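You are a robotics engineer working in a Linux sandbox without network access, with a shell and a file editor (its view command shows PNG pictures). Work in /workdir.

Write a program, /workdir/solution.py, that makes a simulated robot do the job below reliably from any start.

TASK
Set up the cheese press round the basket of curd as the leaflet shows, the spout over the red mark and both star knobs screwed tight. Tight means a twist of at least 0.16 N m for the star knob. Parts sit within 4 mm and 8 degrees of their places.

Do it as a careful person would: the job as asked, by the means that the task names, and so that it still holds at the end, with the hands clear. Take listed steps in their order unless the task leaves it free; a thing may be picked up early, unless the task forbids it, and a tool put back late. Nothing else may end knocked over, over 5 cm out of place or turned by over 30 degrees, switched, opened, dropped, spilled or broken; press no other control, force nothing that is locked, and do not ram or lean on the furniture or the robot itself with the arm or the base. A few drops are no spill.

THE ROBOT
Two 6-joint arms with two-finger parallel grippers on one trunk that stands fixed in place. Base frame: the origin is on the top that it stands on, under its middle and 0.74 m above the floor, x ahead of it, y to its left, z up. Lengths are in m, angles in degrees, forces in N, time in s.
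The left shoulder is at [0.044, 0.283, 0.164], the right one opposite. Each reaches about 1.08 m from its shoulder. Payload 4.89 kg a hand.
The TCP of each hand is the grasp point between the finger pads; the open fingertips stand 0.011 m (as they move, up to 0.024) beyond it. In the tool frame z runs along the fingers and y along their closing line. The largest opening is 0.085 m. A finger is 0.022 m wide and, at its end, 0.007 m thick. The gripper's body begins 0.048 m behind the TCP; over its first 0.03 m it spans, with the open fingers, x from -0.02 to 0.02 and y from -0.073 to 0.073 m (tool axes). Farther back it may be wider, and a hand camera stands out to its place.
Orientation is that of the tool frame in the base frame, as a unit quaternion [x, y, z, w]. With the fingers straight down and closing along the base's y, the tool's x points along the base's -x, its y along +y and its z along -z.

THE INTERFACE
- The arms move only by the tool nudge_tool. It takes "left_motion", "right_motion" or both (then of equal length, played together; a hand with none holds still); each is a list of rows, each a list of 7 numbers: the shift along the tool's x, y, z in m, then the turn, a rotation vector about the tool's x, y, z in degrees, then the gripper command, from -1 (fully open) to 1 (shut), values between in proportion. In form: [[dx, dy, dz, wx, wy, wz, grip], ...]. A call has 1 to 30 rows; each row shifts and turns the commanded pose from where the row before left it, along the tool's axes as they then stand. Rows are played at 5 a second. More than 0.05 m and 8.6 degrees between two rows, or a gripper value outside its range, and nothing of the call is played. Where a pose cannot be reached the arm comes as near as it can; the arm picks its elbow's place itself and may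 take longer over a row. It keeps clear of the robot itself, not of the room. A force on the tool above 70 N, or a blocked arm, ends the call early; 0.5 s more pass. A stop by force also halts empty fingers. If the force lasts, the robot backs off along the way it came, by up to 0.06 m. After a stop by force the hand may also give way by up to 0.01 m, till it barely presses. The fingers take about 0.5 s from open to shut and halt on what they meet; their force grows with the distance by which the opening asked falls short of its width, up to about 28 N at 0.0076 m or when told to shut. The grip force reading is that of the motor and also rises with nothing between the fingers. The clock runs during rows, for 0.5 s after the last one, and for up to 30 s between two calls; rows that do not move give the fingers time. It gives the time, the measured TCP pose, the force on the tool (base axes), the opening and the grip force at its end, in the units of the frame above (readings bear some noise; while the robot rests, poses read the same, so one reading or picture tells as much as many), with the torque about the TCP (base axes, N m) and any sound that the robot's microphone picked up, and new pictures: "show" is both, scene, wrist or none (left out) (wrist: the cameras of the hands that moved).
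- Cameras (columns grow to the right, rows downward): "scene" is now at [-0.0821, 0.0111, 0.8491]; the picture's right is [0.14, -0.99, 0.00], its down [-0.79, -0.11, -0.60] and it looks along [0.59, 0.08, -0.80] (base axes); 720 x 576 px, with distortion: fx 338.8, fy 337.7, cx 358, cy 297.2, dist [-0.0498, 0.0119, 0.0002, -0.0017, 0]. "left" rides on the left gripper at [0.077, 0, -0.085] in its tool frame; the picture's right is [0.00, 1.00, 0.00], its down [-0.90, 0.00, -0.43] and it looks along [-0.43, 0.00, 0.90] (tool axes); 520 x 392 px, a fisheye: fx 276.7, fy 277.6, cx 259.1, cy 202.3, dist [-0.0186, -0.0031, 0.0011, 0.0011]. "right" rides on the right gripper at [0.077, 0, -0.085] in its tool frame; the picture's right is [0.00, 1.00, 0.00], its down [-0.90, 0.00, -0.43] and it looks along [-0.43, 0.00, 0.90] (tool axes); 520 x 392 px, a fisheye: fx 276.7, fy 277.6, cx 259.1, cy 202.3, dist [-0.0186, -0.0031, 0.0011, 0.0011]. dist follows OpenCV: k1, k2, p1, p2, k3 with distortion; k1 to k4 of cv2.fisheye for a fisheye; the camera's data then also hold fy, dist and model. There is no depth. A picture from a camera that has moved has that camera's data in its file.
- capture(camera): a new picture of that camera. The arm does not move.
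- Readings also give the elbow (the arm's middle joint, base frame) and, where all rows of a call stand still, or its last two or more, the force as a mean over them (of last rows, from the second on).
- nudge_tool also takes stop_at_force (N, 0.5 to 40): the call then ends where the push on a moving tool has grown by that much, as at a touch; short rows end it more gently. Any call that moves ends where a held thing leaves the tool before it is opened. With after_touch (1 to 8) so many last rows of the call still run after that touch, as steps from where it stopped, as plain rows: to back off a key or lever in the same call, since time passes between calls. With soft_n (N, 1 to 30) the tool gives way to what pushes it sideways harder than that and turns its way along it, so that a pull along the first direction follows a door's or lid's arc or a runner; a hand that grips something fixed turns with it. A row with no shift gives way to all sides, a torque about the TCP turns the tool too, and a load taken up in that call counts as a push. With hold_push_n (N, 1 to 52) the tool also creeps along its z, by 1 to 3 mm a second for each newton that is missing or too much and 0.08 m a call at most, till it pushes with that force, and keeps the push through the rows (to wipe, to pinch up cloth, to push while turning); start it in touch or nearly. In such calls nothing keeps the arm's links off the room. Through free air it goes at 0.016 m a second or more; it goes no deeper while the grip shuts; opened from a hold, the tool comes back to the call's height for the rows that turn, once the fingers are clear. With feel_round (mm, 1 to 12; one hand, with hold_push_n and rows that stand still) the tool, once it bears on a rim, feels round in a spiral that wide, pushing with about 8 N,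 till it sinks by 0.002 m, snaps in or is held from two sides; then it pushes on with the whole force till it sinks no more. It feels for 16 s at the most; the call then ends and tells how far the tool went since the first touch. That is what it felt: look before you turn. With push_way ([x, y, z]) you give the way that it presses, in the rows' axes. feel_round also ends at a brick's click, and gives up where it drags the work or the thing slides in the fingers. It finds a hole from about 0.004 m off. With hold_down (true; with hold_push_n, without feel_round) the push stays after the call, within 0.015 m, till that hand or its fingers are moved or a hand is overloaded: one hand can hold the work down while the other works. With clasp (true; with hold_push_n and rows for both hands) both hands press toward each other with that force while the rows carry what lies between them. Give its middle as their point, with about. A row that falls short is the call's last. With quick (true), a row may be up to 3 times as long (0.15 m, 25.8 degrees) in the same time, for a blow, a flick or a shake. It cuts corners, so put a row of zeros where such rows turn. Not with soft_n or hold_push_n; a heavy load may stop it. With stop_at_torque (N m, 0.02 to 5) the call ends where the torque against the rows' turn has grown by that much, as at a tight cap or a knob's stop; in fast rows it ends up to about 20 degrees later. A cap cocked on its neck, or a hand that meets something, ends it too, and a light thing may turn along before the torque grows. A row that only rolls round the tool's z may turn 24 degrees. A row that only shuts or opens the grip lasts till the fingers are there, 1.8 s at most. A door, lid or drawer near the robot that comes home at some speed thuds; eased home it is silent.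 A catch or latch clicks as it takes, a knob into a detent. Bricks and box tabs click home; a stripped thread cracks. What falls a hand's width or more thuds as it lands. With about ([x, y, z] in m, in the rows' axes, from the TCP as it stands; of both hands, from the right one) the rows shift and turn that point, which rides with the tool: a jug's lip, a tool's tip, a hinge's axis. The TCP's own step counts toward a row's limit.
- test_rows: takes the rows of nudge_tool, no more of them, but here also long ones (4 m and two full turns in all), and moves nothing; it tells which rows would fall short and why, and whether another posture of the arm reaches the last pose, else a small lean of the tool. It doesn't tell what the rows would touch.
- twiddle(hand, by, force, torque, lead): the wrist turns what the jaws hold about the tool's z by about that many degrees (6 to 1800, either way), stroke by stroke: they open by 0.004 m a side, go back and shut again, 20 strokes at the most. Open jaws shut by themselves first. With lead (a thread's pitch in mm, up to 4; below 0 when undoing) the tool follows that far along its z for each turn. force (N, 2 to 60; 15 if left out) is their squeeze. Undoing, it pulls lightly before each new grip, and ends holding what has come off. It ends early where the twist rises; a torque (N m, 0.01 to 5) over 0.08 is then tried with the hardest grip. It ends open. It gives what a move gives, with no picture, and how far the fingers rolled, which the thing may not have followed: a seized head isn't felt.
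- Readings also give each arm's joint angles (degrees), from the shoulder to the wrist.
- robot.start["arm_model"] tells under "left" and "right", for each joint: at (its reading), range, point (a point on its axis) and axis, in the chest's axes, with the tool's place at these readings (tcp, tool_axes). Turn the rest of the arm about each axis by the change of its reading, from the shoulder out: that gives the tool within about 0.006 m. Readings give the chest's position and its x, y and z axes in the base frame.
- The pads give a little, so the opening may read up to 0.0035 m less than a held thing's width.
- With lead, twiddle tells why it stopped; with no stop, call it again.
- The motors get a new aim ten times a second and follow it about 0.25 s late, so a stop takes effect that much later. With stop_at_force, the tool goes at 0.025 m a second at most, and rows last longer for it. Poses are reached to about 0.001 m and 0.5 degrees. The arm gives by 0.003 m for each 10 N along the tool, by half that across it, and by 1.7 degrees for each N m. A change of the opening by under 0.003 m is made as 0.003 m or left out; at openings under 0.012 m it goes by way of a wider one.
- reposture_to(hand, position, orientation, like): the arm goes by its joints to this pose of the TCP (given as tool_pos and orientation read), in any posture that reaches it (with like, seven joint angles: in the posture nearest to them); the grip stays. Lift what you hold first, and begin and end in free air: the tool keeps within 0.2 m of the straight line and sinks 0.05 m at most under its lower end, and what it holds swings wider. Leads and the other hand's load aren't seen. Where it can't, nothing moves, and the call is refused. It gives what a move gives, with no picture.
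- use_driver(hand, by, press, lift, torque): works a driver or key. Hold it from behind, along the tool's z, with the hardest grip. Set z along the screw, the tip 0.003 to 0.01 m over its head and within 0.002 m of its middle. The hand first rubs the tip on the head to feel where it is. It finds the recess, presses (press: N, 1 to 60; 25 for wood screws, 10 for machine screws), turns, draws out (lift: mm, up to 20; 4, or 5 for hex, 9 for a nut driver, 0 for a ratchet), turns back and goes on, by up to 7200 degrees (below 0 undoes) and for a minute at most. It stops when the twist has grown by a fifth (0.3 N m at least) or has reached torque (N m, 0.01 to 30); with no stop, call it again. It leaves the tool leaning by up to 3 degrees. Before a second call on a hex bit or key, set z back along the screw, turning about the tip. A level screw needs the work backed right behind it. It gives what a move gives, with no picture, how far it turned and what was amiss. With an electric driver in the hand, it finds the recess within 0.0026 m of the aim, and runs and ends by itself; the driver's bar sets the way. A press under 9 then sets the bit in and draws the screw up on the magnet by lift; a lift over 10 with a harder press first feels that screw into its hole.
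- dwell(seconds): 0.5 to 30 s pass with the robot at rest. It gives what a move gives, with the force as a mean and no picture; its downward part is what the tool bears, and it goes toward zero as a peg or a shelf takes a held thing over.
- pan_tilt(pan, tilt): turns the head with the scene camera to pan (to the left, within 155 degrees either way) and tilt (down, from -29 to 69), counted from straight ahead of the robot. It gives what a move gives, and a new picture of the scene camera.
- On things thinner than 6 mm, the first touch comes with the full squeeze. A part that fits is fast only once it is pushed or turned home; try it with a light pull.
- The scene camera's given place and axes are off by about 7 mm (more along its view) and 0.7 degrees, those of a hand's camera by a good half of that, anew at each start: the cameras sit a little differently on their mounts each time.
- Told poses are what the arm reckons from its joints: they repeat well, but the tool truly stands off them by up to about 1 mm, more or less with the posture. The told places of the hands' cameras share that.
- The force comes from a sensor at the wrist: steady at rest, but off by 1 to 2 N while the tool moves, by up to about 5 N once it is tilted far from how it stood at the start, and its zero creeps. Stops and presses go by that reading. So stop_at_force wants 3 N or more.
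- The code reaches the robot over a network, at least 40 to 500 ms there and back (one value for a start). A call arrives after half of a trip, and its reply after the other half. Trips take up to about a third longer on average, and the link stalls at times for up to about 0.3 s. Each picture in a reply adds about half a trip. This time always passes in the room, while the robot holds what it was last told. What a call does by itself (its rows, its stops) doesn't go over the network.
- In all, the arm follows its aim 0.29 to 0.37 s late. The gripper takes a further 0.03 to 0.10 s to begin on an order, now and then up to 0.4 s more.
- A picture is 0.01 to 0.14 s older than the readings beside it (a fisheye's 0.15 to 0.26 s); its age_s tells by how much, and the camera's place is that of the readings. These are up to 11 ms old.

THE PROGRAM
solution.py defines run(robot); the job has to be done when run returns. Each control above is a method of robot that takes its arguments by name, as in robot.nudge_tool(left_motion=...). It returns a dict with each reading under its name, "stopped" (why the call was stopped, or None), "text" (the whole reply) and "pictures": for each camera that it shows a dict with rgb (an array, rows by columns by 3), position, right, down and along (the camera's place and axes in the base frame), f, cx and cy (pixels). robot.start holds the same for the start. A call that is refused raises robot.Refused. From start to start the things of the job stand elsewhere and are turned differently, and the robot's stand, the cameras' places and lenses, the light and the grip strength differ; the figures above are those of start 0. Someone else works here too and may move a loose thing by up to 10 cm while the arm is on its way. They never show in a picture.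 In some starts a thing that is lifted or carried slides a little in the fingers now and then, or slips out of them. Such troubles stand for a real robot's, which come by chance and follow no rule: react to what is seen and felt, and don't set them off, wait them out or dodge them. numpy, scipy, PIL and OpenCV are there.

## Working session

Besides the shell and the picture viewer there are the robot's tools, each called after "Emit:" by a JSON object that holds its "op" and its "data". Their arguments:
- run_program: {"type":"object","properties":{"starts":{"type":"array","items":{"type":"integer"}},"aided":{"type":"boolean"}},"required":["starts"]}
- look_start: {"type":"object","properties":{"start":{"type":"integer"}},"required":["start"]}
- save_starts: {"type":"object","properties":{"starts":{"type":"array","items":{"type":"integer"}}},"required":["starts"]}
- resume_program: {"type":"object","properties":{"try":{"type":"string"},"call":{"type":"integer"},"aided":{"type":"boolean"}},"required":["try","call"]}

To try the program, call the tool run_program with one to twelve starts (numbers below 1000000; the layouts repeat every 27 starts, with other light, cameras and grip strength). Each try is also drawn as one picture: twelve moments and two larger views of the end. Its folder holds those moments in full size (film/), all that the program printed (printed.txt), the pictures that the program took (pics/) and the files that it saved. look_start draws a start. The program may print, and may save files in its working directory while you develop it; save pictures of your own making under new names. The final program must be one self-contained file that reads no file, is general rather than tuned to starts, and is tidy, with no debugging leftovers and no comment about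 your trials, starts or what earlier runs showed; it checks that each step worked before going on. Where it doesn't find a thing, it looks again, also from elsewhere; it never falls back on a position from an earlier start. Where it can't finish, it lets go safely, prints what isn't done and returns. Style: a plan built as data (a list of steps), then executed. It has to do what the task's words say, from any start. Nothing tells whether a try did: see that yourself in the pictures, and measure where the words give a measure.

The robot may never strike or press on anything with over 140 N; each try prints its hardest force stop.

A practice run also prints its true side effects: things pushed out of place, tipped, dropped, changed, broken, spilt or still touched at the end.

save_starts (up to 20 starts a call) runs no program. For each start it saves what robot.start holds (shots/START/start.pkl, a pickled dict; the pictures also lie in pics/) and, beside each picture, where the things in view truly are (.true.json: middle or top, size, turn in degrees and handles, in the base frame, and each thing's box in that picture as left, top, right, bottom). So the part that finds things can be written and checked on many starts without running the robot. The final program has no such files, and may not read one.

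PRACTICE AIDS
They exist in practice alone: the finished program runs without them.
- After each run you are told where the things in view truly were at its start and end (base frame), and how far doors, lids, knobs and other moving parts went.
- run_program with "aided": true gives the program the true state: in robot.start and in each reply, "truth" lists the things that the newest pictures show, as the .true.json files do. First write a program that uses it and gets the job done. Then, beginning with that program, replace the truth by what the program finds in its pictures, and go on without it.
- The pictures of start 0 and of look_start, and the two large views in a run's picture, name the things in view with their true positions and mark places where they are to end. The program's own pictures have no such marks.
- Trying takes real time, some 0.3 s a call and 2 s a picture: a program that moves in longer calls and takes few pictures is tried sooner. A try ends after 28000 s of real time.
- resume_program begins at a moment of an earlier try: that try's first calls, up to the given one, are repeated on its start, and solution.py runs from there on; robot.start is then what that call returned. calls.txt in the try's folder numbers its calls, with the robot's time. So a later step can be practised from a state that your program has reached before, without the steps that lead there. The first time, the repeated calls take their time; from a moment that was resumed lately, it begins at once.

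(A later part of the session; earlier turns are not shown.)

View /workdir/m.png

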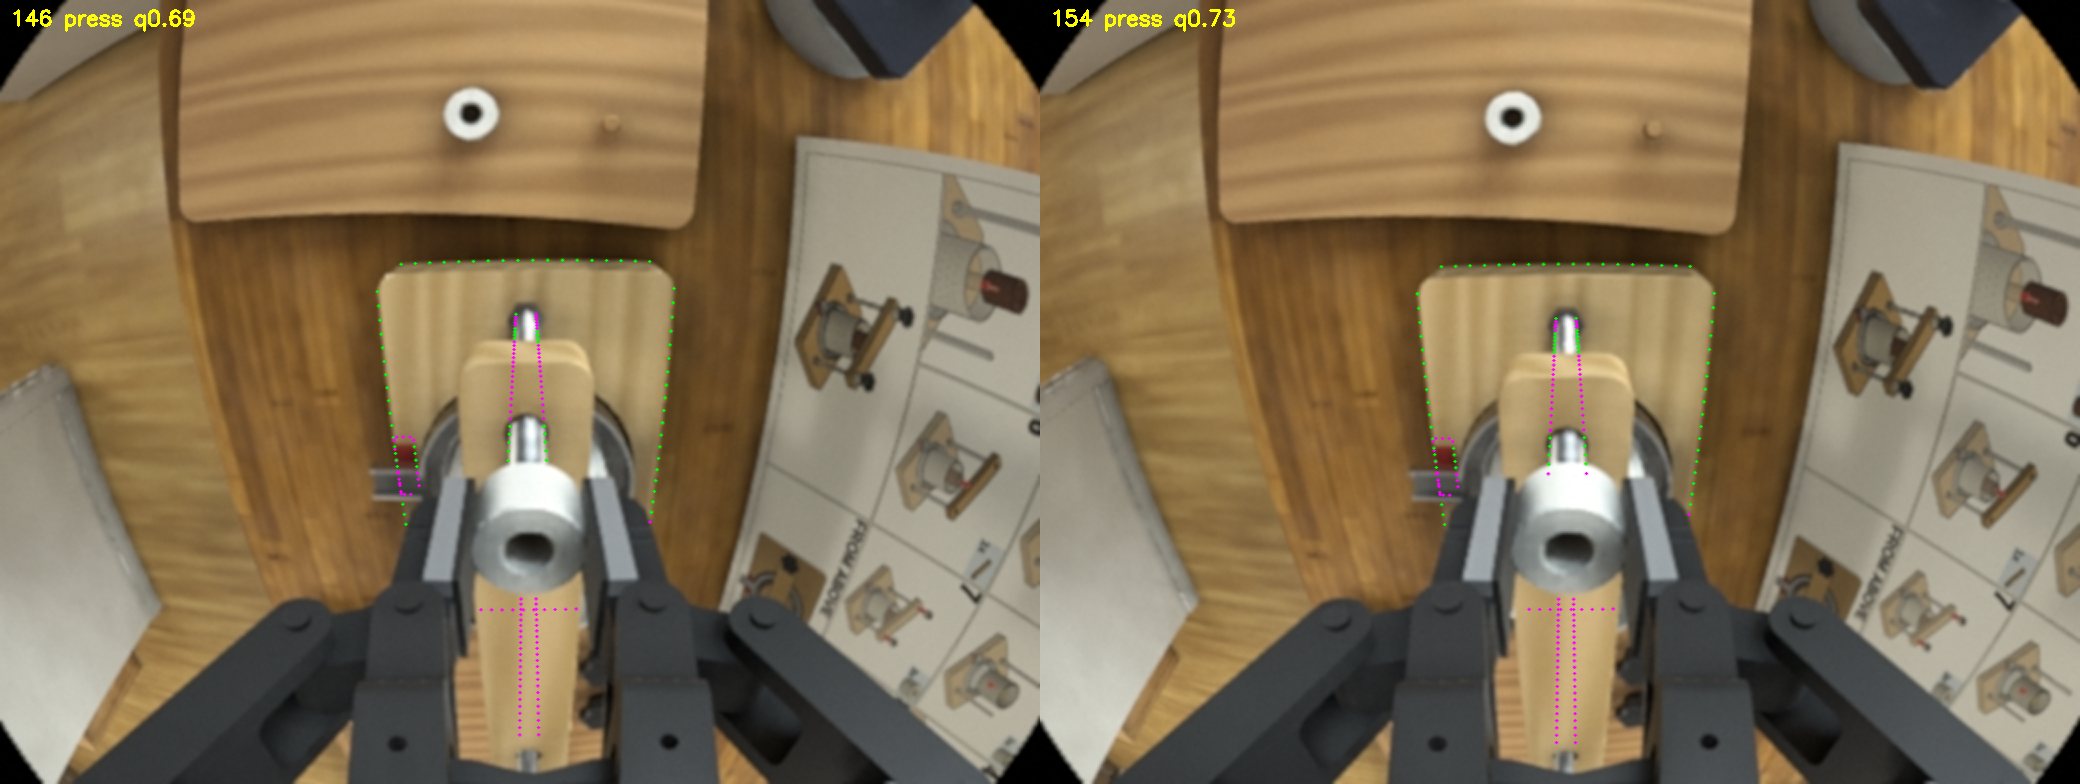

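```bash
cd /workdir; ls; wc -l src/*; cat build.sh; cat src/a_head.py src/b_body.py src/c_shapes.py
```

```text
build.sh
dev
keep
m.png
m2.png
pics
runs
shots
solution.py
src
start0
   91 src/a_head.py
  110 src/b_body.py
  190 src/c_shapes.py
  201 src/d_sight.py
   93 src/e_arm.py
  284 src/f_bench.py
  488 src/g_steps.py
 1457 total
#!/bin/bash
cd /workdir
cat src/a_head.py src/b_body.py src/c_shapes.py src/d_sight.py src/e_arm.py src/f_bench.py src/g_steps.py > solution.py
if [ "$1" = d ]; then cat dev/debug.py >> solution.py; fi
if [ -n "$2" ]; then cat $2 >> solution.py; fi
python3 -c "import ast;ast.parse(open('/workdir/solution.py').read())" && wc -l solution.py
"""Sets up the cheese press: pan, basket, disc, block, bar, two collars, two star knobs."""
from collections import Counter
from dataclasses import dataclass, replace
from functools import lru_cache
from itertools import product, takewhile

import cv2
import numpy as np
from scipy.spatial.distance import cdist
from scipy.spatial.transform import Rotation

UP = np.array([0.0, 0.0, 1.0])


# ---------------------------------------------------------------- poses

def pose(x=0.0, y=0.0, z=0.0, yaw=0.0):
    """4 x 4 pose of an upright thing."""
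    c, s = np.cos(np.radians(yaw)), np.sin(np.radians(yaw))
    return np.array([[c, -s, 0, x], [s, c, 0, y], [0, 0, 1, z], [0, 0, 0, 1.0]])


def twist(shift=(0, 0, 0), turn=(0, 0, 0)):
    """4 x 4 pose from a shift and a rotation vector in degrees."""
    result = np.eye(4)
    result[:3, :3] = cv2.Rodrigues(np.radians(np.asarray(turn, float)))[0]
    result[:3, 3] = shift
    return result


DOWN = twist(turn=(0, 180, 0))
inverse = np.linalg.inv


def apply(frame, points):
    return np.asarray(points) @ frame[:3, :3].T + frame[:3, 3]


def shifted(frame, shift):
    result = frame.copy()
    result[:3, 3] += shift
    return result


def raised(frame, height):
    return shifted(frame, height * UP)


def at_height(frame, z):
    return raised(frame, z - frame[2, 3])


def yaw_of(frame):
    return np.degrees(np.arctan2(frame[1, 0], frame[0, 0]))


def tilt_of(frame):
    return np.degrees(np.arccos(np.clip(frame[2, 2], -1, 1)))


def upright(frame):
    return pose(*frame[:3, 3], yaw_of(frame))


def turn_between(a, b):
    return Rotation.from_matrix(a[:3, :3].T @ b[:3, :3]).as_rotvec(degrees=True)


def apart(a, b):
    """Level distance between two poses."""
    return float(np.hypot(*(a[:2, 3] - b[:2, 3])))


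def wrap(angle, period=360.0):
    return (angle + period / 2) % period - period / 2


def line(start, end, step):
    """Poses from start to end in a straight line, one for each row of a move."""
    shift, turn = end[:3, 3] - start[:3, 3], turn_between(start, end)
    count = max(1, int(np.ceil(max(np.linalg.norm(shift) / step, np.linalg.norm(turn) / 8))))
    return [shifted(start @ twist(turn=turn * share), shift * share) for share in np.arange(1, count + 1) / count]


def in_rows(start, poses):
    """A finely spaced way, thinned out as far as the length of a row allows."""
    kept = [start]
    for tool, following in zip(poses, poses[1:] + [None]):
        if following is None or len(line(kept[-1], following, 0.04)) > 1:
            kept += line(kept[-1], tool, 0.04)
    return kept[1:]

# ---------------------------------------------------------------- the robot's body

SIDE = {"left": 1.0, "right": -1.0}
UPPER_ARM, FOREARM, WRIST, WRIST_OFFSET, HAND = 0.425, 0.392, 0.1, 0.134, 0.242
JOINT_LIMITS = np.array([(-168, 168), (-93, 110), (12, 157), (-64, 270), (-168, 168), (-170, 170)])
WIDE_OPEN = 0.085
SHOULDER_BALLS = 26     # so many of an arm's balls are its shoulder and upper arm


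def arm_base(hand):
    return np.array([0.06, 0.42 * SIDE[hand], 0.164])


def arm_axes(hand, heading):
    """Level directions ahead of an arm and toward its inner side."""
    c, s = np.cos(heading), np.sin(heading)
    return np.array([c, s, 0.0]), SIDE[hand] * np.array([s, -c, 0.0])


def joints_for(hand, tool):
    """The six elbow-up joint angles for a tool pose, or None where it is out of reach."""
    side, along = SIDE[hand], tool[:3, 2]
    wrist = tool[:3, 3] - HAND * along - arm_base(hand)
    radius = np.hypot(wrist[0], wrist[1])
    if radius < WRIST_OFFSET + 0.04:
        return None
    heading = np.arctan2(wrist[1], wrist[0]) + side * np.arcsin(WRIST_OFFSET / radius)
    ahead, inward = arm_axes(hand, heading)
    link = side * np.cross(inward, along)
    link /= np.linalg.norm(link)
    out, up = (wrist - WRIST * link) @ ahead, wrist[2] - WRIST * link[2]
    bend = (out ** 2 + up ** 2 - UPPER_ARM ** 2 - FOREARM ** 2) / (2 * UPPER_ARM * FOREARM)
    elbow = np.arccos(np.clip(bend, -1, 1))
    lean = np.arctan2(out, up) - np.arctan2(FOREARM * np.sin(elbow), UPPER_ARM + FOREARM * np.cos(elbow))
    joints = np.degrees([-side * heading, lean, elbow,
                         lean + elbow - np.arctan2(link @ ahead, link[2]) + np.pi / 2,
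                         np.arccos(inward @ along),
                         -side * np.arctan2(link @ tool[:3, 1], -link @ tool[:3, 0])])
    return joints if np.all((joints > JOINT_LIMITS[:, 0]) & (joints < JOINT_LIMITS[:, 1])) else None


def rod_of_balls(start, end, radius, count):
    """Rows of x, y, z, radius."""
    share = np.arange(count)[:, None] / max(count - 1, 1)
    return np.column_stack([np.multiply(start, 1 - share) + np.multiply(end, share), np.full(count, radius)])


def moved_balls(frame, balls):
    return np.column_stack([apply(frame, balls[:, :3]), balls[:, 3]])


def linkage(hand, joints):
    """The way inward, the places of an arm's joints from its shoulder to its wrist, and the tool's pose."""
    side, (swing, lean, bend, droop, tip, roll) = SIDE[hand], np.radians(joints)
    ahead, inward = arm_axes(hand, -side * swing)
    upper, fore, link = (np.sin(angle) * ahead + np.cos(angle) * UP
                         for angle in (lean, lean + bend, lean + bend - droop + np.pi / 2))
    along = np.cos(tip) * inward + np.sin(tip) * side * np.cross(link, inward)
    across = side * np.sin(roll) * np.cross(along, link) - np.cos(roll) * link
    places = arm_base(hand) + np.cumsum([0.138 * inward, UPPER_ARM * upper, -0.131 * inward, FOREARM * fore,
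                                         (WRIST_OFFSET - 0.007) * inward, WRIST * link], axis=0)
    tool = twist(places[-1] + HAND * along)
    tool[:3, :3] = np.column_stack([across, np.cross(along, across), along])
    return inward, places, tool


def arm_balls(hand, joints):
    """Balls that fill an arm from its shoulder to its wrist."""
    inward, (shoulder, elbow, crook, cuff, knuckle, wrist), tool = linkage(hand, joints)
    return np.vstack([rod_of_balls(arm_base(hand), shoulder + 0.02 * inward, 0.062, 6),
                      rod_of_balls(shoulder, elbow, 0.056, 20),
                      rod_of_balls(elbow + 0.01 * inward, crook, 0.06, 5),
                      rod_of_balls(crook, cuff, 0.043, 12),
                      rod_of_balls(cuff - 0.02 * inward, knuckle, 0.046, 5),
                      rod_of_balls(knuckle - 0.2 * (wrist - knuckle), wrist, 0.046, 4),
                      rod_of_balls(wrist - 0.03 * tool[:3, 2], wrist + 0.1 * tool[:3, 2], 0.046, 5)])


@lru_cache(maxsize=None)
def hand_balls(gap, camera=True):
    """Balls that fill a gripper and its camera, in the tool frame."""
    balls = [rod_of_balls((0, 0, -0.14), (0, 0, -0.09), 0.043, 3),
             rod_of_balls((-0.035, 0, -0.1), (0.077, 0, -0.09), 0.023, 5 * camera)]
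    for side in (-1, 1):
        pad, knee = side * (gap / 2 + 0.005), side * (0.036 + gap / 5)
        for edge in (-0.006, 0.006):
            balls.append(rod_of_balls((edge, pad, 0.018), (edge, pad, -0.012), 0.006, 5))
        balls.append(rod_of_balls((0, pad + side * 0.008, -0.02), (0, knee, -0.05), 0.014, 4))
        balls.append(rod_of_balls((0, knee, -0.05), (0, side * 0.04, -0.085), 0.02, 3))
    return np.vstack(balls)


def whole_arm(hand, joints):
    return np.vstack([arm_balls(hand, joints), moved_balls(linkage(hand, joints)[2], hand_balls(WIDE_OPEN))])


HEAD_POST = np.vstack([rod_of_balls((-0.03, 0, 0), (-0.07, 0, 0.85), 0.05, 20),
                       rod_of_balls((-0.03, 0, 0.1), (0.04, 0, 0.1), 0.045, 3)])


def room_between(balls, others):
    """The narrowest gap between two sets of balls."""
    return float((cdist(balls[:, :3], others[:, :3]) - balls[:, 3:] - others[:, 3]).min())


def sweep(hand, start, end):
    """Tool poses from one set of joint angles to another, all joints turning evenly."""
    count = int(np.abs(end - start).max() / 3.5) + 1
    return [linkage(hand, start + (end - start) * share)[2] for share in np.arange(1, count + 1) / count]


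# ---------------------------------------------------------------- the things of the job

# A contrast weighs the step in brightness, warmth and greenness from outside an edge to inside it.
PALE_WOOD, PINE, DARK_WOOD, CARD = (2.0, -2.0, 3.0), (2.5, -2.5, 12.0), (-2.0, 0, -10.0), (0.3, -1.0, 0)
GREY, WHITE, BLACK, RED, HOLE = (0, -3.0, 0), (1.5, -1.8, 0), (-1.0, -1.5, 0), (0, 0, -4.0), (-2.0, 0, 0)
RIB, CURD, PEG_TOP = (2.0, 0, 0), (-1.5, 2.0, 0), (3.0, 0, 0)
ALWAYS, FAR_SIDE, NEAR_SIDE = 0, 1, -1

TABLE_TOP, BOARD_TOP, BATTEN_TOP = 0.0, 0.016, 0.024
PRESS_TOP, ROD_TOP, ROD_REACH = 0.031, 0.191, 0.095
LEAFLET_RIDGE = np.array([0.0, 0.0565, 0.266])


def edge_points(points, along, out, contrast, side=ALWAYS):
    """Rows of place, direction along the edge, direction out of the thing, contrast and side."""
    columns = [np.broadcast_to(c, (len(points), 3)) for c in (points, along, out, contrast)]
    return np.column_stack(columns + [np.full(len(points), side)])


def ring(radius, z, contrast, count, side=ALWAYS, x=0.0, lobes=0.0):
    angle = (np.arange(count) + 0.5) * 2 * np.pi / count
    reach = radius - lobes * np.cos(6 * angle)
    points = np.column_stack([x + reach * np.cos(angle), reach * np.sin(angle), np.full(count, z)])
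    along = np.roll(points, -1, axis=0) - np.roll(points, 1, axis=0)
    along /= np.linalg.norm(along, axis=1, keepdims=True)
    return edge_points(points, along, np.cross(along, UP), contrast, side)


def straight(start, end, out, contrast, count, side=ALWAYS):
    along = np.subtract(end, start)
    return edge_points(np.linspace(start, end, count), along / np.linalg.norm(along), out, contrast, side)


def rectangle(half_x, half_y, z, corner, contrast, step, side=ALWAYS, y=0.0):
    a, b = half_x - corner, half_y - corner
    return np.vstack([line for s in (-1, 1) for line in (
        straight((-a, y + s * half_y, z), (a, y + s * half_y, z), (0, s, 0), contrast, int(2 * a / step) + 2, side),
        straight((s * half_x, y - b, z), (s * half_x, y + b, z), (s, 0, 0), contrast, int(2 * b / step) + 2, side))])


def ring_of_balls(reach, heights, radius, count):
    return np.vstack([np.column_stack([ring(reach, z, GREY, count)[:, :3], np.full(count, radius)]) for z in heights])


def sheet_of_balls(half_x, low, high, radius):
    """Balls over a flat sheet that runs along x and from the (y, z) of low to that of high."""
    rows = np.linspace(low, high, int(np.hypot(*np.subtract(high, low)) / (1.4 * radius)) + 2)
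    count = int(2 * half_x / (1.4 * radius)) + 2
    return np.vstack([rod_of_balls((-half_x, *row), (half_x, *row), radius, count) for row in rows])


@dataclass(eq=False)
class Shape:
    """A thing in its own frame, whose origin is the middle of its foot."""
    name: str
    rims: list                  # edges that are fixed on the thing
    flanks: list                # upright cylinders: x, radius, foot, top, contrast
    balls: np.ndarray
    turns: tuple = (0,)         # the yaws at which it looks different
    rests: tuple = (BOARD_TOP, TABLE_TOP)
    grain: float = 0.002        # the step in which it is searched for
    spout: float = np.inf       # the x beyond which its edges are a spout's
    any_ground: bool = False    # whether its edges may have any contrast

    def edges(self, eye):
        """The edges that show from an eye at that place in the thing's frame."""
        rows = list(self.rims)
        for x, radius, foot, top, contrast in self.flanks:
            distance, toward = np.hypot(eye[0] - x, eye[1]), np.arctan2(eye[1], eye[0] - x)
            if distance < radius + 0.012:
                continue
            for angle in toward + np.array([-1, 1]) * np.arccos(radius / distance):
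                out = np.array([np.cos(angle), np.sin(angle), 0])
                rows.append(straight(radius * out + (x, 0, foot), radius * out + (x, 0, top), out, contrast,
                                     int((top - foot) / 0.005) + 2))
        rows = np.vstack(rows)
        return rows[np.sum((rows[:, :3] - eye) * rows[:, 6:9], axis=1) * rows[:, 12] >= 0]


RODS = (-ROD_REACH, ROD_REACH)
PRESS = Shape(
    "press", [rectangle(0.12, 0.078, PRESS_TOP, 0.014, PALE_WOOD, 0.008),
              rectangle(0.02, 0.006, PRESS_TOP, 0.002, RED, 0.005, y=-0.072)],
    [(x, 0.005, 0.045, 0.186, GREY) for x in RODS],
    np.vstack([sheet_of_balls(0.108, (-0.066, 0.013), (0.066, 0.013), 0.017)]
              + [rod_of_balls((x, 0, 0.035), (x, 0, ROD_TOP - 0.005), 0.0055, 20) for x in RODS]),
    turns=range(0, 360, 6), rests=(TABLE_TOP,), grain=0.004)
LEAFLET = Shape(
    "leaflet", [rectangle(0.21, 0.0965, 0.002, 0.01, CARD, 0.02),
                straight(LEAFLET_RIDGE - (0.2, 0, 0), LEAFLET_RIDGE + (0.2, 0, 0), (0, 0.5, 0.87), CARD, 20)]
    + [straight((s * 0.21, -0.082, 0.027), (s * 0.21, 0.051, 0.257), (s, 0, 0), CARD, 12) for s in (-1, 1)], [],
    np.vstack([sheet_of_balls(0.204, (-0.093, 0.006), (0.053, 0.26), 0.008),
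               sheet_of_balls(0.198, (-0.06, -0.008), (0.084, -0.008), 0.016)]
              + [rod_of_balls((x, 0.06, 0.01), (x, 0.025, 0.2), 0.012, 12) for x in (-0.13, 0.13)]),
    turns=range(0, 360, 3), rests=(TABLE_TOP,), grain=0.006)
PAN = Shape(
    "whey pan", [ring(0.0616, 0.022, GREY, 56)[2:-2], ring(0.0493, 0.008, RIB, 28)]
    + [straight((0.067, s * 0.0103, 0.016), (0.089, s * 0.0103, 0.016), (0, s, 0), GREY, 12) for s in (-1, 1)], [],
    np.vstack([ring_of_balls(0.054, [0.014], 0.009, 28), ring_of_balls(0.036, [0.0], 0.011, 14),
               ring_of_balls(0.015, [-0.004], 0.016, 5), rod_of_balls((0.07, 0, 0.014), (0.084, 0, 0.014), 0.011, 2)]),
    turns=range(0, 360, 10), grain=0.003, spout=0.065)
BASKET = Shape(
    "curd basket", [ring(0.045, 0.09, WHITE, 48, FAR_SIDE), ring(0.045, 0.0, WHITE, 32, NEAR_SIDE),
                    ring(0.041, 0.05, CURD, 32, FAR_SIDE)],
    [(0, 0.045, 0.008, 0.085, WHITE)],
    np.vstack([ring_of_balls(0.036, (0.009, 0.024, 0.039, 0.054, 0.068, 0.081), 0.01, 18),
               rod_of_balls((0, 0, 0.025), (0, 0, 0.025), 0.03, 1)]), grain=0.003)
DISC = Shape(
    "pressing disc", [ring(0.04, 0.012, PINE, 48, FAR_SIDE), ring(0.0395, 0.001, PINE, 48, NEAR_SIDE)], [],
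    np.vstack([ring_of_balls(0.033, [0.005], 0.007, 20), ring_of_balls(0.019, [0.004], 0.008, 10),
               rod_of_balls((0, 0, 0.012), (0, 0, 0.037), 0.01, 4)]))
PEG = Shape("disc's peg", [ring(0.0095, 0.046, PEG_TOP, 32, FAR_SIDE)], [(0, 0.01, 0.03, 0.044, PEG_TOP)], DISC.balls)
BLOCK = Shape(
    "pressing block", [ring(0.02, 0.05, DARK_WOOD, 32, FAR_SIDE), ring(0.0195, 0.0, DARK_WOOD, 24, NEAR_SIDE),
                       ring(0.0106, 0.05, HOLE, 24)],
    [(0, 0.02, 0.005, 0.045, DARK_WOOD)], ring_of_balls(0.011, (0.009, 0.02, 0.031, 0.042), 0.0095, 8))
BORE = Shape("block's bore", BLOCK.rims[2:], [], BLOCK.balls)
BAR = Shape(
    "cross bar", [rectangle(0.118, 0.02, z, 0.007, PINE, 0.008, side) for z, side in ((0.02, FAR_SIDE), (0.001, NEAR_SIDE))]
    + [ring(0.0056, 0.02, HOLE, 16, x=x) for x in RODS], [],
    sheet_of_balls(0.108, (-0.01, 0.01), (0.01, 0.01), 0.011),
    turns=range(0, 180, 3), rests=(BATTEN_TOP, BOARD_TOP, TABLE_TOP))
COLLAR = Shape(
    "thrust collar", [ring(0.013, 0.018, WHITE, 32), ring(0.0054, 0.018, HOLE, 16)], [],
    ring_of_balls(0.005, [0.009], 0.009, 6), grain=0.0015)
KNOB = Shape(
    "star knob", [ring(0.019, 0.024, contrast, 48, side, lobes=0.0017) for contrast, side in ((BLACK, FAR_SIDE), (GREY, NEAR_SIDE))], [],
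    ring_of_balls(0.009, [0.013], 0.012, 6), turns=range(0, 60, 15), grain=0.0015)


def close_up(shape, *rims):
    """A shape as it shows from close by, where shade and the fingers change its contrasts."""
    return replace(shape, rims=list(rims) or shape.rims, any_ground=True)


CLOSE_UP = {
    PAN: PAN, BASKET: close_up(BASKET), BAR: close_up(BAR),
    DISC: close_up(DISC, ring(0.04, 0.012, PINE, 48, FAR_SIDE), ring(0.0394, 0.012, PINE, 36, NEAR_SIDE),
                   ring(0.0394, 0.001, PINE, 36, NEAR_SIDE), ring(0.009, 0.046, PEG_TOP, 24)),
    BLOCK: close_up(BLOCK, ring(0.0202, 0.05, DARK_WOOD, 32, FAR_SIDE), ring(0.0192, 0.0, DARK_WOOD, 24, NEAR_SIDE),
                    ring(0.0106, 0.05, HOLE, 24)),
    COLLAR: close_up(COLLAR, ring(0.0129, 0.018, WHITE, 32, FAR_SIDE), ring(0.0125, 0.0, WHITE, 32, NEAR_SIDE),
                     ring(0.0055, 0.018, HOLE, 16)),
    KNOB: close_up(KNOB, ring(0.0189, 0.024, BLACK, 48, lobes=0.0017), ring(0.0189, 0.0135, BLACK, 48, NEAR_SIDE, lobes=0.0017))}


@dataclass(eq=False)
class Part:
    """How a shape is taken and where on the press it belongs."""
    shape: Shape
    seated: Shape               # what shows of it once it is in place
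    grasps: list                # tool poses in its frame
    width: float                # the opening that reads while it is held
    opening: float              # the opening with which the fingers come and go
    entry: float                # the height of its foot where it starts to go in
    seat: float                 # the height of its foot once it is in
    slack: float                # how far off it may be and still go in
    spins: tuple = range(0, 360, 30)    # the yaws, from the press's, at which it may sit
    leans: tuple = (0, 7, -7, 14, -14)  # how the hand may lean to take it
    roll: float = 0.0           # the best roll of the wrist for setting it down
    overtravel: float = 0.008   # how far below its seat it is aimed
    leeway: float = 0.009       # how far from its seat's height it may seem to stop, and still be in
    wide: bool = False          # whether it may tip in the fingers


def rim_grasps(radius, z, angles, pitches=(0,)):
    """Grasps of a round wall, with the ends of the pads at z and the hand pitched along the wall."""
    return [pose(yaw=angle) @ pose(radius, 0, z, flip) @ DOWN @ twist(turn=(0, pitch, 0)) @ twist((0, 0, -1.5e-4 * abs(pitch) - 0.019))
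            for angle, flip, pitch in product(angles, (90, -90), pitches)]


def middle_grasps(z, step):
    return [pose(0, 0, z, yaw) @ DOWN for yaw in range(0, 360, step)]


PARTS = {part.shape: part for part in (
    Part(PAN, PAN, rim_grasps(0.0603, 0.017, (35, 50, 145, 160, 180, 200, 215, 310, 325), (0, 10, -10)), 0.0044, 0.022,
         entry=PRESS_TOP, seat=0.027, slack=0.002, spins=(-90,), leans=(0,), leeway=0.002, wide=True),
    Part(BASKET, BASKET, rim_grasps(0.0435, 0.069, range(0, 360, 30), (0, 10, -10)), 0.0052, 0.028,
         entry=0.049, seat=0.031, slack=0.002, leans=(0,), wide=True),
    Part(DISC, PEG, middle_grasps(0.049, 30), 0.02, 0.036, entry=0.121, seat=0.081, slack=0.0018),
    Part(BLOCK, BORE, middle_grasps(0.054, 30), 0.0396, 0.055, entry=0.127, seat=0.093, slack=0.001),
    Part(BAR, BAR, middle_grasps(0.025, 180), 0.04, 0.06, entry=ROD_TOP, seat=0.143, slack=0.001,
         spins=(0, 180), wide=True),
    Part(COLLAR, COLLAR, middle_grasps(0.0265, 30), 0.026, 0.044, entry=ROD_TOP, seat=0.163, slack=0.0008,
         overtravel=-0.0005),
    Part(KNOB, KNOB, middle_grasps(0.03, 60), 0.0344, 0.055, entry=ROD_TOP, seat=ROD_TOP, slack=0.0015,
         spins=range(0, 360, 15), roll=150, leeway=0.006))}
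```

```bash
cd /workdir; cat src/d_sight.py src/e_arm.py
```

```text
# ---------------------------------------------------------------- seeing

TONES = np.array([[1 / 3, 1 / 3, 1 / 3], [1, 0, -1], [-0.5, 1, -0.5]])    # of the logarithm of red, green, blue
ANY_CONTRAST = np.array([1.5, 1.5, 5.0])
EDGE_ERROR = 0.0006     # how far a true edge may lie from a shape's
NO_BALLS = np.empty((0, 4))

# How far a fit may take a thing from where it was thought to be: m along, degrees about its axes.
STANDING = np.array([0.02, 0.02, 0.0002, 0.01, 0.01, 20])
ANY_HEIGHT = np.array([0.02, 0.02, 0.01, 0.01, 0.01, 20])
UNCALIBRATED = np.array([0.02, 0.02, 0.008, 0.7, 0.7, 20])
FIXED = np.array([0.0003, 0.0003, 0.0002, 0.01, 0.01, 0.1])
GRIPPED = np.array([0.001, 0.001, 0.00001, 0.01, 0.01, 1])
SLIDING = np.array([0.00001, 0.001, 0.004, 0.01, 0.01, 1])
TIPPING = np.array([0.006, 0.001, 0.006, 1, 6, 2])
MOUNT_PLAY = np.array([0.004, 0.004, 0.004, 0.5, 0.5, 0.5])


class Camera:
    """A lens, and how it sits on its mount compared with its told place."""

    def __init__(self, picture):
        self.focal = np.array([picture["f"], picture.get("fy", picture["f"])])
        self.centre = np.array([picture["cx"], picture["cy"]])
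        self.dist = np.asarray(picture.get("dist", np.zeros(5)), float)
        self.fisheye = picture.get("model") == "fisheye"
        self.mount = np.eye(4)

    def pixels(self, points):
        x, y, z = points.T
        k = self.dist
        off_axis = np.hypot(x, y) + 1e-9
        angle = np.arctan2(off_axis, z)
        if self.fisheye:
            flat = points[:, :2] * (angle * np.polyval([*k[::-1], 1], angle ** 2) / off_axis)[:, None]
        else:
            a, b = x / np.maximum(z, 1e-3), y / np.maximum(z, 1e-3)
            r2 = a * a + b * b
            scale = np.polyval([k[4], k[1], k[0], 1], r2) + 2 * (k[3] * a + k[2] * b)
            flat = np.column_stack([a * scale + k[3] * r2, b * scale + k[2] * r2])
        return np.where(angle[:, None] < 1.07, flat * self.focal + self.centre, -100.0)


class View:
    """A picture, with the balls that stood in its way."""

    def __init__(self, camera, picture, screens=NO_BALLS):
        self.camera, self.screens = camera, screens
        self.rgb = picture["rgb"].astype(np.float32)
        self.told = np.eye(4)
        self.told[:3, :3] = Rotation.from_matrix(np.column_stack([picture[k] for k in ("right", "down", "along")])).as_matrix()
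        self.told[:3, 3] = picture["position"]

    @property
    def frame(self):
        return self.told @ self.camera.mount

    def pixels(self, points):
        return self.camera.pixels(apply(inverse(self.frame), points))

    def shows(self, points, screens=NO_BALLS):
        """Which points lie inside the picture and behind no ball."""
        pixels = self.pixels(points)
        inside = np.all((pixels > 3) & (pixels < np.array(self.rgb.shape[1::-1]) - 4), axis=1)
        balls, eye = np.vstack([self.screens, screens]), self.frame[:3, 3]
        centres, rays = balls[:, :3] - eye, points - eye
        length = np.linalg.norm(rays, axis=1, keepdims=True)
        depth = rays @ centres.T / length
        pierced = np.sum(centres ** 2, axis=1) - depth ** 2 < balls[:, 3] ** 2
        return inside & ~np.any(pierced & (depth > 0.015) & (depth < length - balls[:, 3]), axis=1)

    def sample(self, pixels):
        return cv2.remap(self.rgb, pixels.astype(np.float32), None, cv2.INTER_LINEAR, borderMode=cv2.BORDER_REPLICATE)


@dataclass
class Sighting:
    frame: np.ndarray
    quality: float      # the share of the edges in view that were found where the shape has them
    shown: float        # the share of the shape's edges that was in view
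    whole: bool = True  # whether its spout, if it has one, was found too


def match_edges(view, shape, frame, width, screens):
    """Seeks each edge across its course: the points, the pixels found, the way across, their strength."""
    every = shape.edges(apply(inverse(frame), view.frame[:3, 3]))
    edges = every[view.shows(apply(frame, every[:, :3]), screens)]
    if not len(edges):
        return np.empty((0, 3)), np.empty((0, 2)), np.empty((0, 2)), np.empty(0), len(every)
    here, ahead, outside = (view.pixels(apply(frame, edges[:, :3] + step))
                            for step in (0, 2e-4 * edges[:, 3:6], 2e-4 * edges[:, 6:9]))
    along = (ahead - here) / (np.linalg.norm(ahead - here, axis=1, keepdims=True) + 1e-9)
    across = along[:, ::-1] * (1, -1)
    across *= np.sign(np.sum(across * (outside - here), axis=1, keepdims=True))
    steps = np.arange(-np.ceil(2 * width) - 3, np.ceil(2 * width) + 4) / 2
    line = here[:, None] + steps[:, None] * across[:, None]
    colours = np.mean([view.sample(line + k * along[:, None]) for k in (-1, 0, 1)], axis=0)
    change = (colours[:, :-4] - colours[:, 4:]) / (colours.mean(axis=1, keepdims=True) + 10) @ TONES.T
    drop = np.linalg.norm(change * ANY_CONTRAST, axis=2) - 0.08 if shape.any_ground else np.einsum("nst,nt->ns", change, edges[:, 9:12])
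    steps = steps[2:-2]
    best = np.argmax((drop * np.exp(-0.5 * (steps / width) ** 2))[:, 1:-1], axis=1) + 1
    before, peak, after = (drop[np.arange(len(best)), best + k] for k in (-1, 0, 1))
    offset = steps[best] + 0.5 * np.clip((before - after) / np.minimum(2 * (before + after - 2 * peak), -1e-6), -1, 1)
    return edges[:, :3], here + offset[:, None] * across, across, peak, len(every)


def fit(shape, guess, views, error, play=STANDING, screens=NO_BALLS, pivot=None, calibrate=False):
    """Lays a shape's edges on those in the views, from a guess that is off by up to about error.

    The play counts in the pivot's axes, else in the thing's. With calibrate, the camera's mount is fitted too."""
    camera = views[0].camera
    mount, pivot = camera.mount, guess if pivot is None else pivot
    play = np.concatenate([play, MOUNT_PLAY]) if calibrate else play
    change = np.zeros(len(play))

    def placed(values):
        if calibrate:
            camera.mount = mount @ twist(values[6:9], values[9:])
        return pivot @ twist(values[:3], values[3:6]) @ inverse(pivot) @ guess

    def misses(values):
        frame = placed(values)
        return np.concatenate([np.sum((view.pixels(apply(frame, points)) - found) * across, axis=1)
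                               for view, (points, found, across, _, _) in zip(views, matches)])

    scales = np.array([view.camera.focal[0] / np.linalg.norm(view.frame[:3, 3] - guess[:3, 3]) for view in views])
    allowed = np.maximum(1, EDGE_ERROR * scales)
    for share in (1, 1, 0.5, 0.5, 0.25, 0.1, 0, 0):
        frame = placed(change)
        widths = np.clip(share * error * scales, 2 * allowed, 30)
        matches = [match_edges(view, shape, frame, width, screens) for view, width in zip(views, widths)]
        strength = np.concatenate([match[3] for match in matches])
        if len(strength) < 8:
            return Sighting(placed(0 * change), 0.0, 0.0)
        miss = misses(change)
        slopes = np.column_stack([(misses(change + 1e-3 * unit) - miss) * 1e3 for unit in np.diag(play)])
        step = np.zeros(len(play))
        for scale in np.array([1, 0.6, 0.4, 0.25, 0.25, 0.25]) * max(widths):
            weight = np.clip(strength - 0.1, 0, 0.5) * 2 / (1 + ((miss + slopes @ step) / scale) ** 2) / scale ** 2
            step = -np.linalg.solve(slopes.T @ (weight[:, None] * slopes) + np.eye(len(play)),
                                    slopes.T @ (weight * miss) + change / play)
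        change = change + step * play
    agreeing = (np.abs(misses(change)) < np.repeat(allowed, [len(match[0]) for match in matches])) & (strength > 0.2)
    on_spout = np.concatenate([match[0][:, 0] for match in matches]) > shape.spout
    return Sighting(placed(change), float(agreeing.mean()), len(strength) / sum(match[4] for match in matches),
                    shape.spout == np.inf or np.sum(agreeing & on_spout) >= 11 * len(views))


def likely_places(view, shape, middle, radius, rest, count):
    """Slides a shape's outline over the picture, as if it stood at the height rest, and gives the best poses."""
    eye, grain = view.frame[:3, 3], shape.grain
    posts = [ring(r, z, contrast, 8, x=x) for x, r, foot, top, contrast in shape.flanks
             for z in np.arange(foot + 0.02, top, 0.035)]
    edges = np.vstack(shape.rims + posts)
    rim = int(np.hypot(edges[:, 0], edges[:, 1]).max() / grain) + 3
    span = 2 * int(radius / grain) + 1
    axis = (np.arange(span + 2 * rim) - span // 2 - rim) * grain
    xs, ys = np.meshgrid(middle[0] + axis, middle[1] + axis, indexing="ij")

    @lru_cache(maxsize=None)
    def level(z):
        points = np.dstack([xs, ys, np.full(xs.shape, rest + z)])
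        sparse = points[::4, ::4]
        shown = view.shows(sparse.reshape(-1, 3)).reshape(sparse.shape[:2]).repeat(4, 0).repeat(4, 1)
        colours = view.sample(view.pixels(points.reshape(-1, 3)).reshape(*xs.shape, 2))
        return np.log(cv2.GaussianBlur(colours, (0, 0), 0.8) + 10), shown[:len(axis), :len(axis)]

    @lru_cache(maxsize=None)
    def response(z, contrast, side, direction):
        colours, shown = level(z)
        out_x, out_y = np.cos(direction * np.pi / 8), np.sin(direction * np.pi / 8)
        slope_x, slope_y = np.gradient(colours @ (np.array(contrast) @ TONES))
        facing = ((xs - eye[0]) * out_x + (ys - eye[1]) * out_y) * side >= 0
        return (np.clip(-4 * (slope_x * out_x + slope_y * out_y), -0.6, 0.6) * shown * facing).astype(np.float32)

    scores = np.zeros((len(shape.turns), span, span), np.float32)
    for score, yaw in zip(scores, shape.turns):
        cells = np.round(apply(pose(yaw=yaw), edges[:, :3])[:, :2] / grain).astype(int) + rim
        directions = np.round((np.degrees(np.arctan2(edges[:, 7], edges[:, 6])) + yaw) / 22.5).astype(int) % 16
        for edge, (i, j), direction in zip(edges, cells, directions):
            score += response(edge[2], tuple(edge[9:12]), edge[12], direction)[i:i + span, j:j + span]
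    places, near = [], max(rim // 2, 6)
    for _ in range(count):
        k, i, j = np.unravel_index(scores.argmax(), scores.shape)
        places.append(pose(xs[i + rim, 0], ys[0, j + rim], rest, shape.turns[k]))
        alike = np.abs(wrap(np.array(shape.turns) - shape.turns[k])) < 90
        scores[alike, max(i - near, 0):i + near, max(j - near, 0):j + near] = -1
    return places


def find(view, shape, middle, radius, play=STANDING, count=4):
    """Sightings of a shape within radius of a point, the best first and each place only once."""
    sightings = [fit(shape, guess, [view], 2.5 * shape.grain, play)
                 for rest in shape.rests for guess in likely_places(view, shape, middle, radius, rest, count)]
    distinct = []
    for sighting in sorted(sightings, key=lambda s: -s.quality * min(s.shown, 0.7) - s.whole + 2 * abs(s.frame[2, 3] - shape.rests[0])):
        if all(apart(sighting.frame, other.frame) > 0.024 for other in distinct):
            distinct.append(sighting)
    return distinct


# ---------------------------------------------------------------- driving an arm

class Setback(Exception):
    """Something did not go as it should."""


class Arm:
    """One arm with its latest readings. Every move starts from the measured pose."""

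    def __init__(self, robot, hand):
        self.robot, self.hand = robot, hand
        self.camera = Camera(robot.start["pictures"][hand])
        self.calibrated = False
        self.held = None            # the thing in its fingers, with its frame counted from the tool's
        self.read(robot.start)
        self.eye = apply(inverse(self.tool), robot.start["pictures"][hand]["position"])
        self.grip = float(np.clip(1 - 2 * self.gap / WIDE_OPEN, -1, 1))

    def read(self, reply):
        self.reply = reply
        self.tool = twist(reply[f"{self.hand}_tool_pos"])
        self.tool[:3, :3] = Rotation.from_quat(reply[f"{self.hand}_orientation"]).as_matrix()
        self.joints = np.delete(reply[f"{self.hand}_joint angles"], 2)
        self.gap = reply[f"{self.hand}_finger_gap"]
        self.force = np.array(reply[f"{self.hand}_wrist_force"])
        self.moment = np.array(reply[f"{self.hand}_moment"])

    @property
    def load(self):
        return self.held.balls() if self.held else NO_BALLS

    def elbow_up(self):
        """Whether the arm stands in the posture that joints_for reckons with."""
        ahead, _ = arm_axes(self.hand, -SIDE[self.hand] * np.radians(self.joints[0]))
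        return self.joints[2] > 0 and ahead @ (self.tool[:3, 3] - arm_base(self.hand)) > 0

    def balls(self):
        return np.vstack([arm_balls(self.hand, self.joints),
                          moved_balls(self.tool, np.vstack([hand_balls(round(self.gap, 3)), self.load]))])

    def play(self, poses, **options):
        """Goes through the poses, one a row, and tells whether nothing stopped it."""
        rows = [[*map(float, apply(inverse(a), b[:3, 3])), *map(float, turn_between(a, b)), self.grip]
                for a, b in zip([self.tool] + poses, poses)]
        for first in range(0, len(rows), 30):
            self.read(self.robot.nudge_tool(**{f"{self.hand}_motion": rows[first:first + 30]}, **options))
            if self.reply["stopped"]:
                return False
        return True

    def follow(self, poses):
        """Goes through free air, and makes sure that it arrives."""
        arrived = self.play(poses)
        if not arrived or np.linalg.norm(self.tool[:3, 3] - poses[-1][:3, 3]) > 0.012:
            raise Setback(f"the {self.hand} arm did not arrive ({self.reply['stopped'] or 'it fell short'})")

    def refold(self, goal):
        """Goes to a pose by its joints, elbow up, and tells whether it could."""
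        try:
            self.read(self.robot.reposture_to(
                hand=self.hand, position=goal[:3, 3].tolist(), orientation=Rotation.from_matrix(goal[:3, :3]).as_quat().tolist(),
                like=np.insert(joints_for(self.hand, goal), 2, 0).tolist()))
        except self.robot.Refused:
            return False
        return self.elbow_up()

    def move(self, goal, step=0.02):
        self.follow(line(self.tool, goal, step))

    def settle(self, goal, within):
        """Moves to the goal, and makes up for what is missing."""
        for _ in range(4):
            self.move(goal, 0.015)
            if apart(self.tool, goal) < within and np.abs(turn_between(self.tool, goal)).max() < 0.4:
                break

    def feel(self, goal, force=4.0, step=0.002):
        """Moves gently toward the goal, and tells whether it touched something on the way."""
        return not self.play(line(self.tool, goal, step), stop_at_force=force)

    def rest(self, rows=3, **options):
        return self.play([self.tool] * rows, **options)

    def jaws(self, gap):
        self.grip = float(np.clip(1 - 2 * gap / WIDE_OPEN, -1, 1))
        self.rest(1)

    def look(self):
        self.rest(1, show="wrist")
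        fingers = moved_balls(self.tool, hand_balls(round(self.gap, 3), camera=False)) + (0, 0, 0, 0.002)
        return View(self.camera, {**self.reply["pictures"][self.hand], "position": apply(self.tool, self.eye)}, fingers)
```

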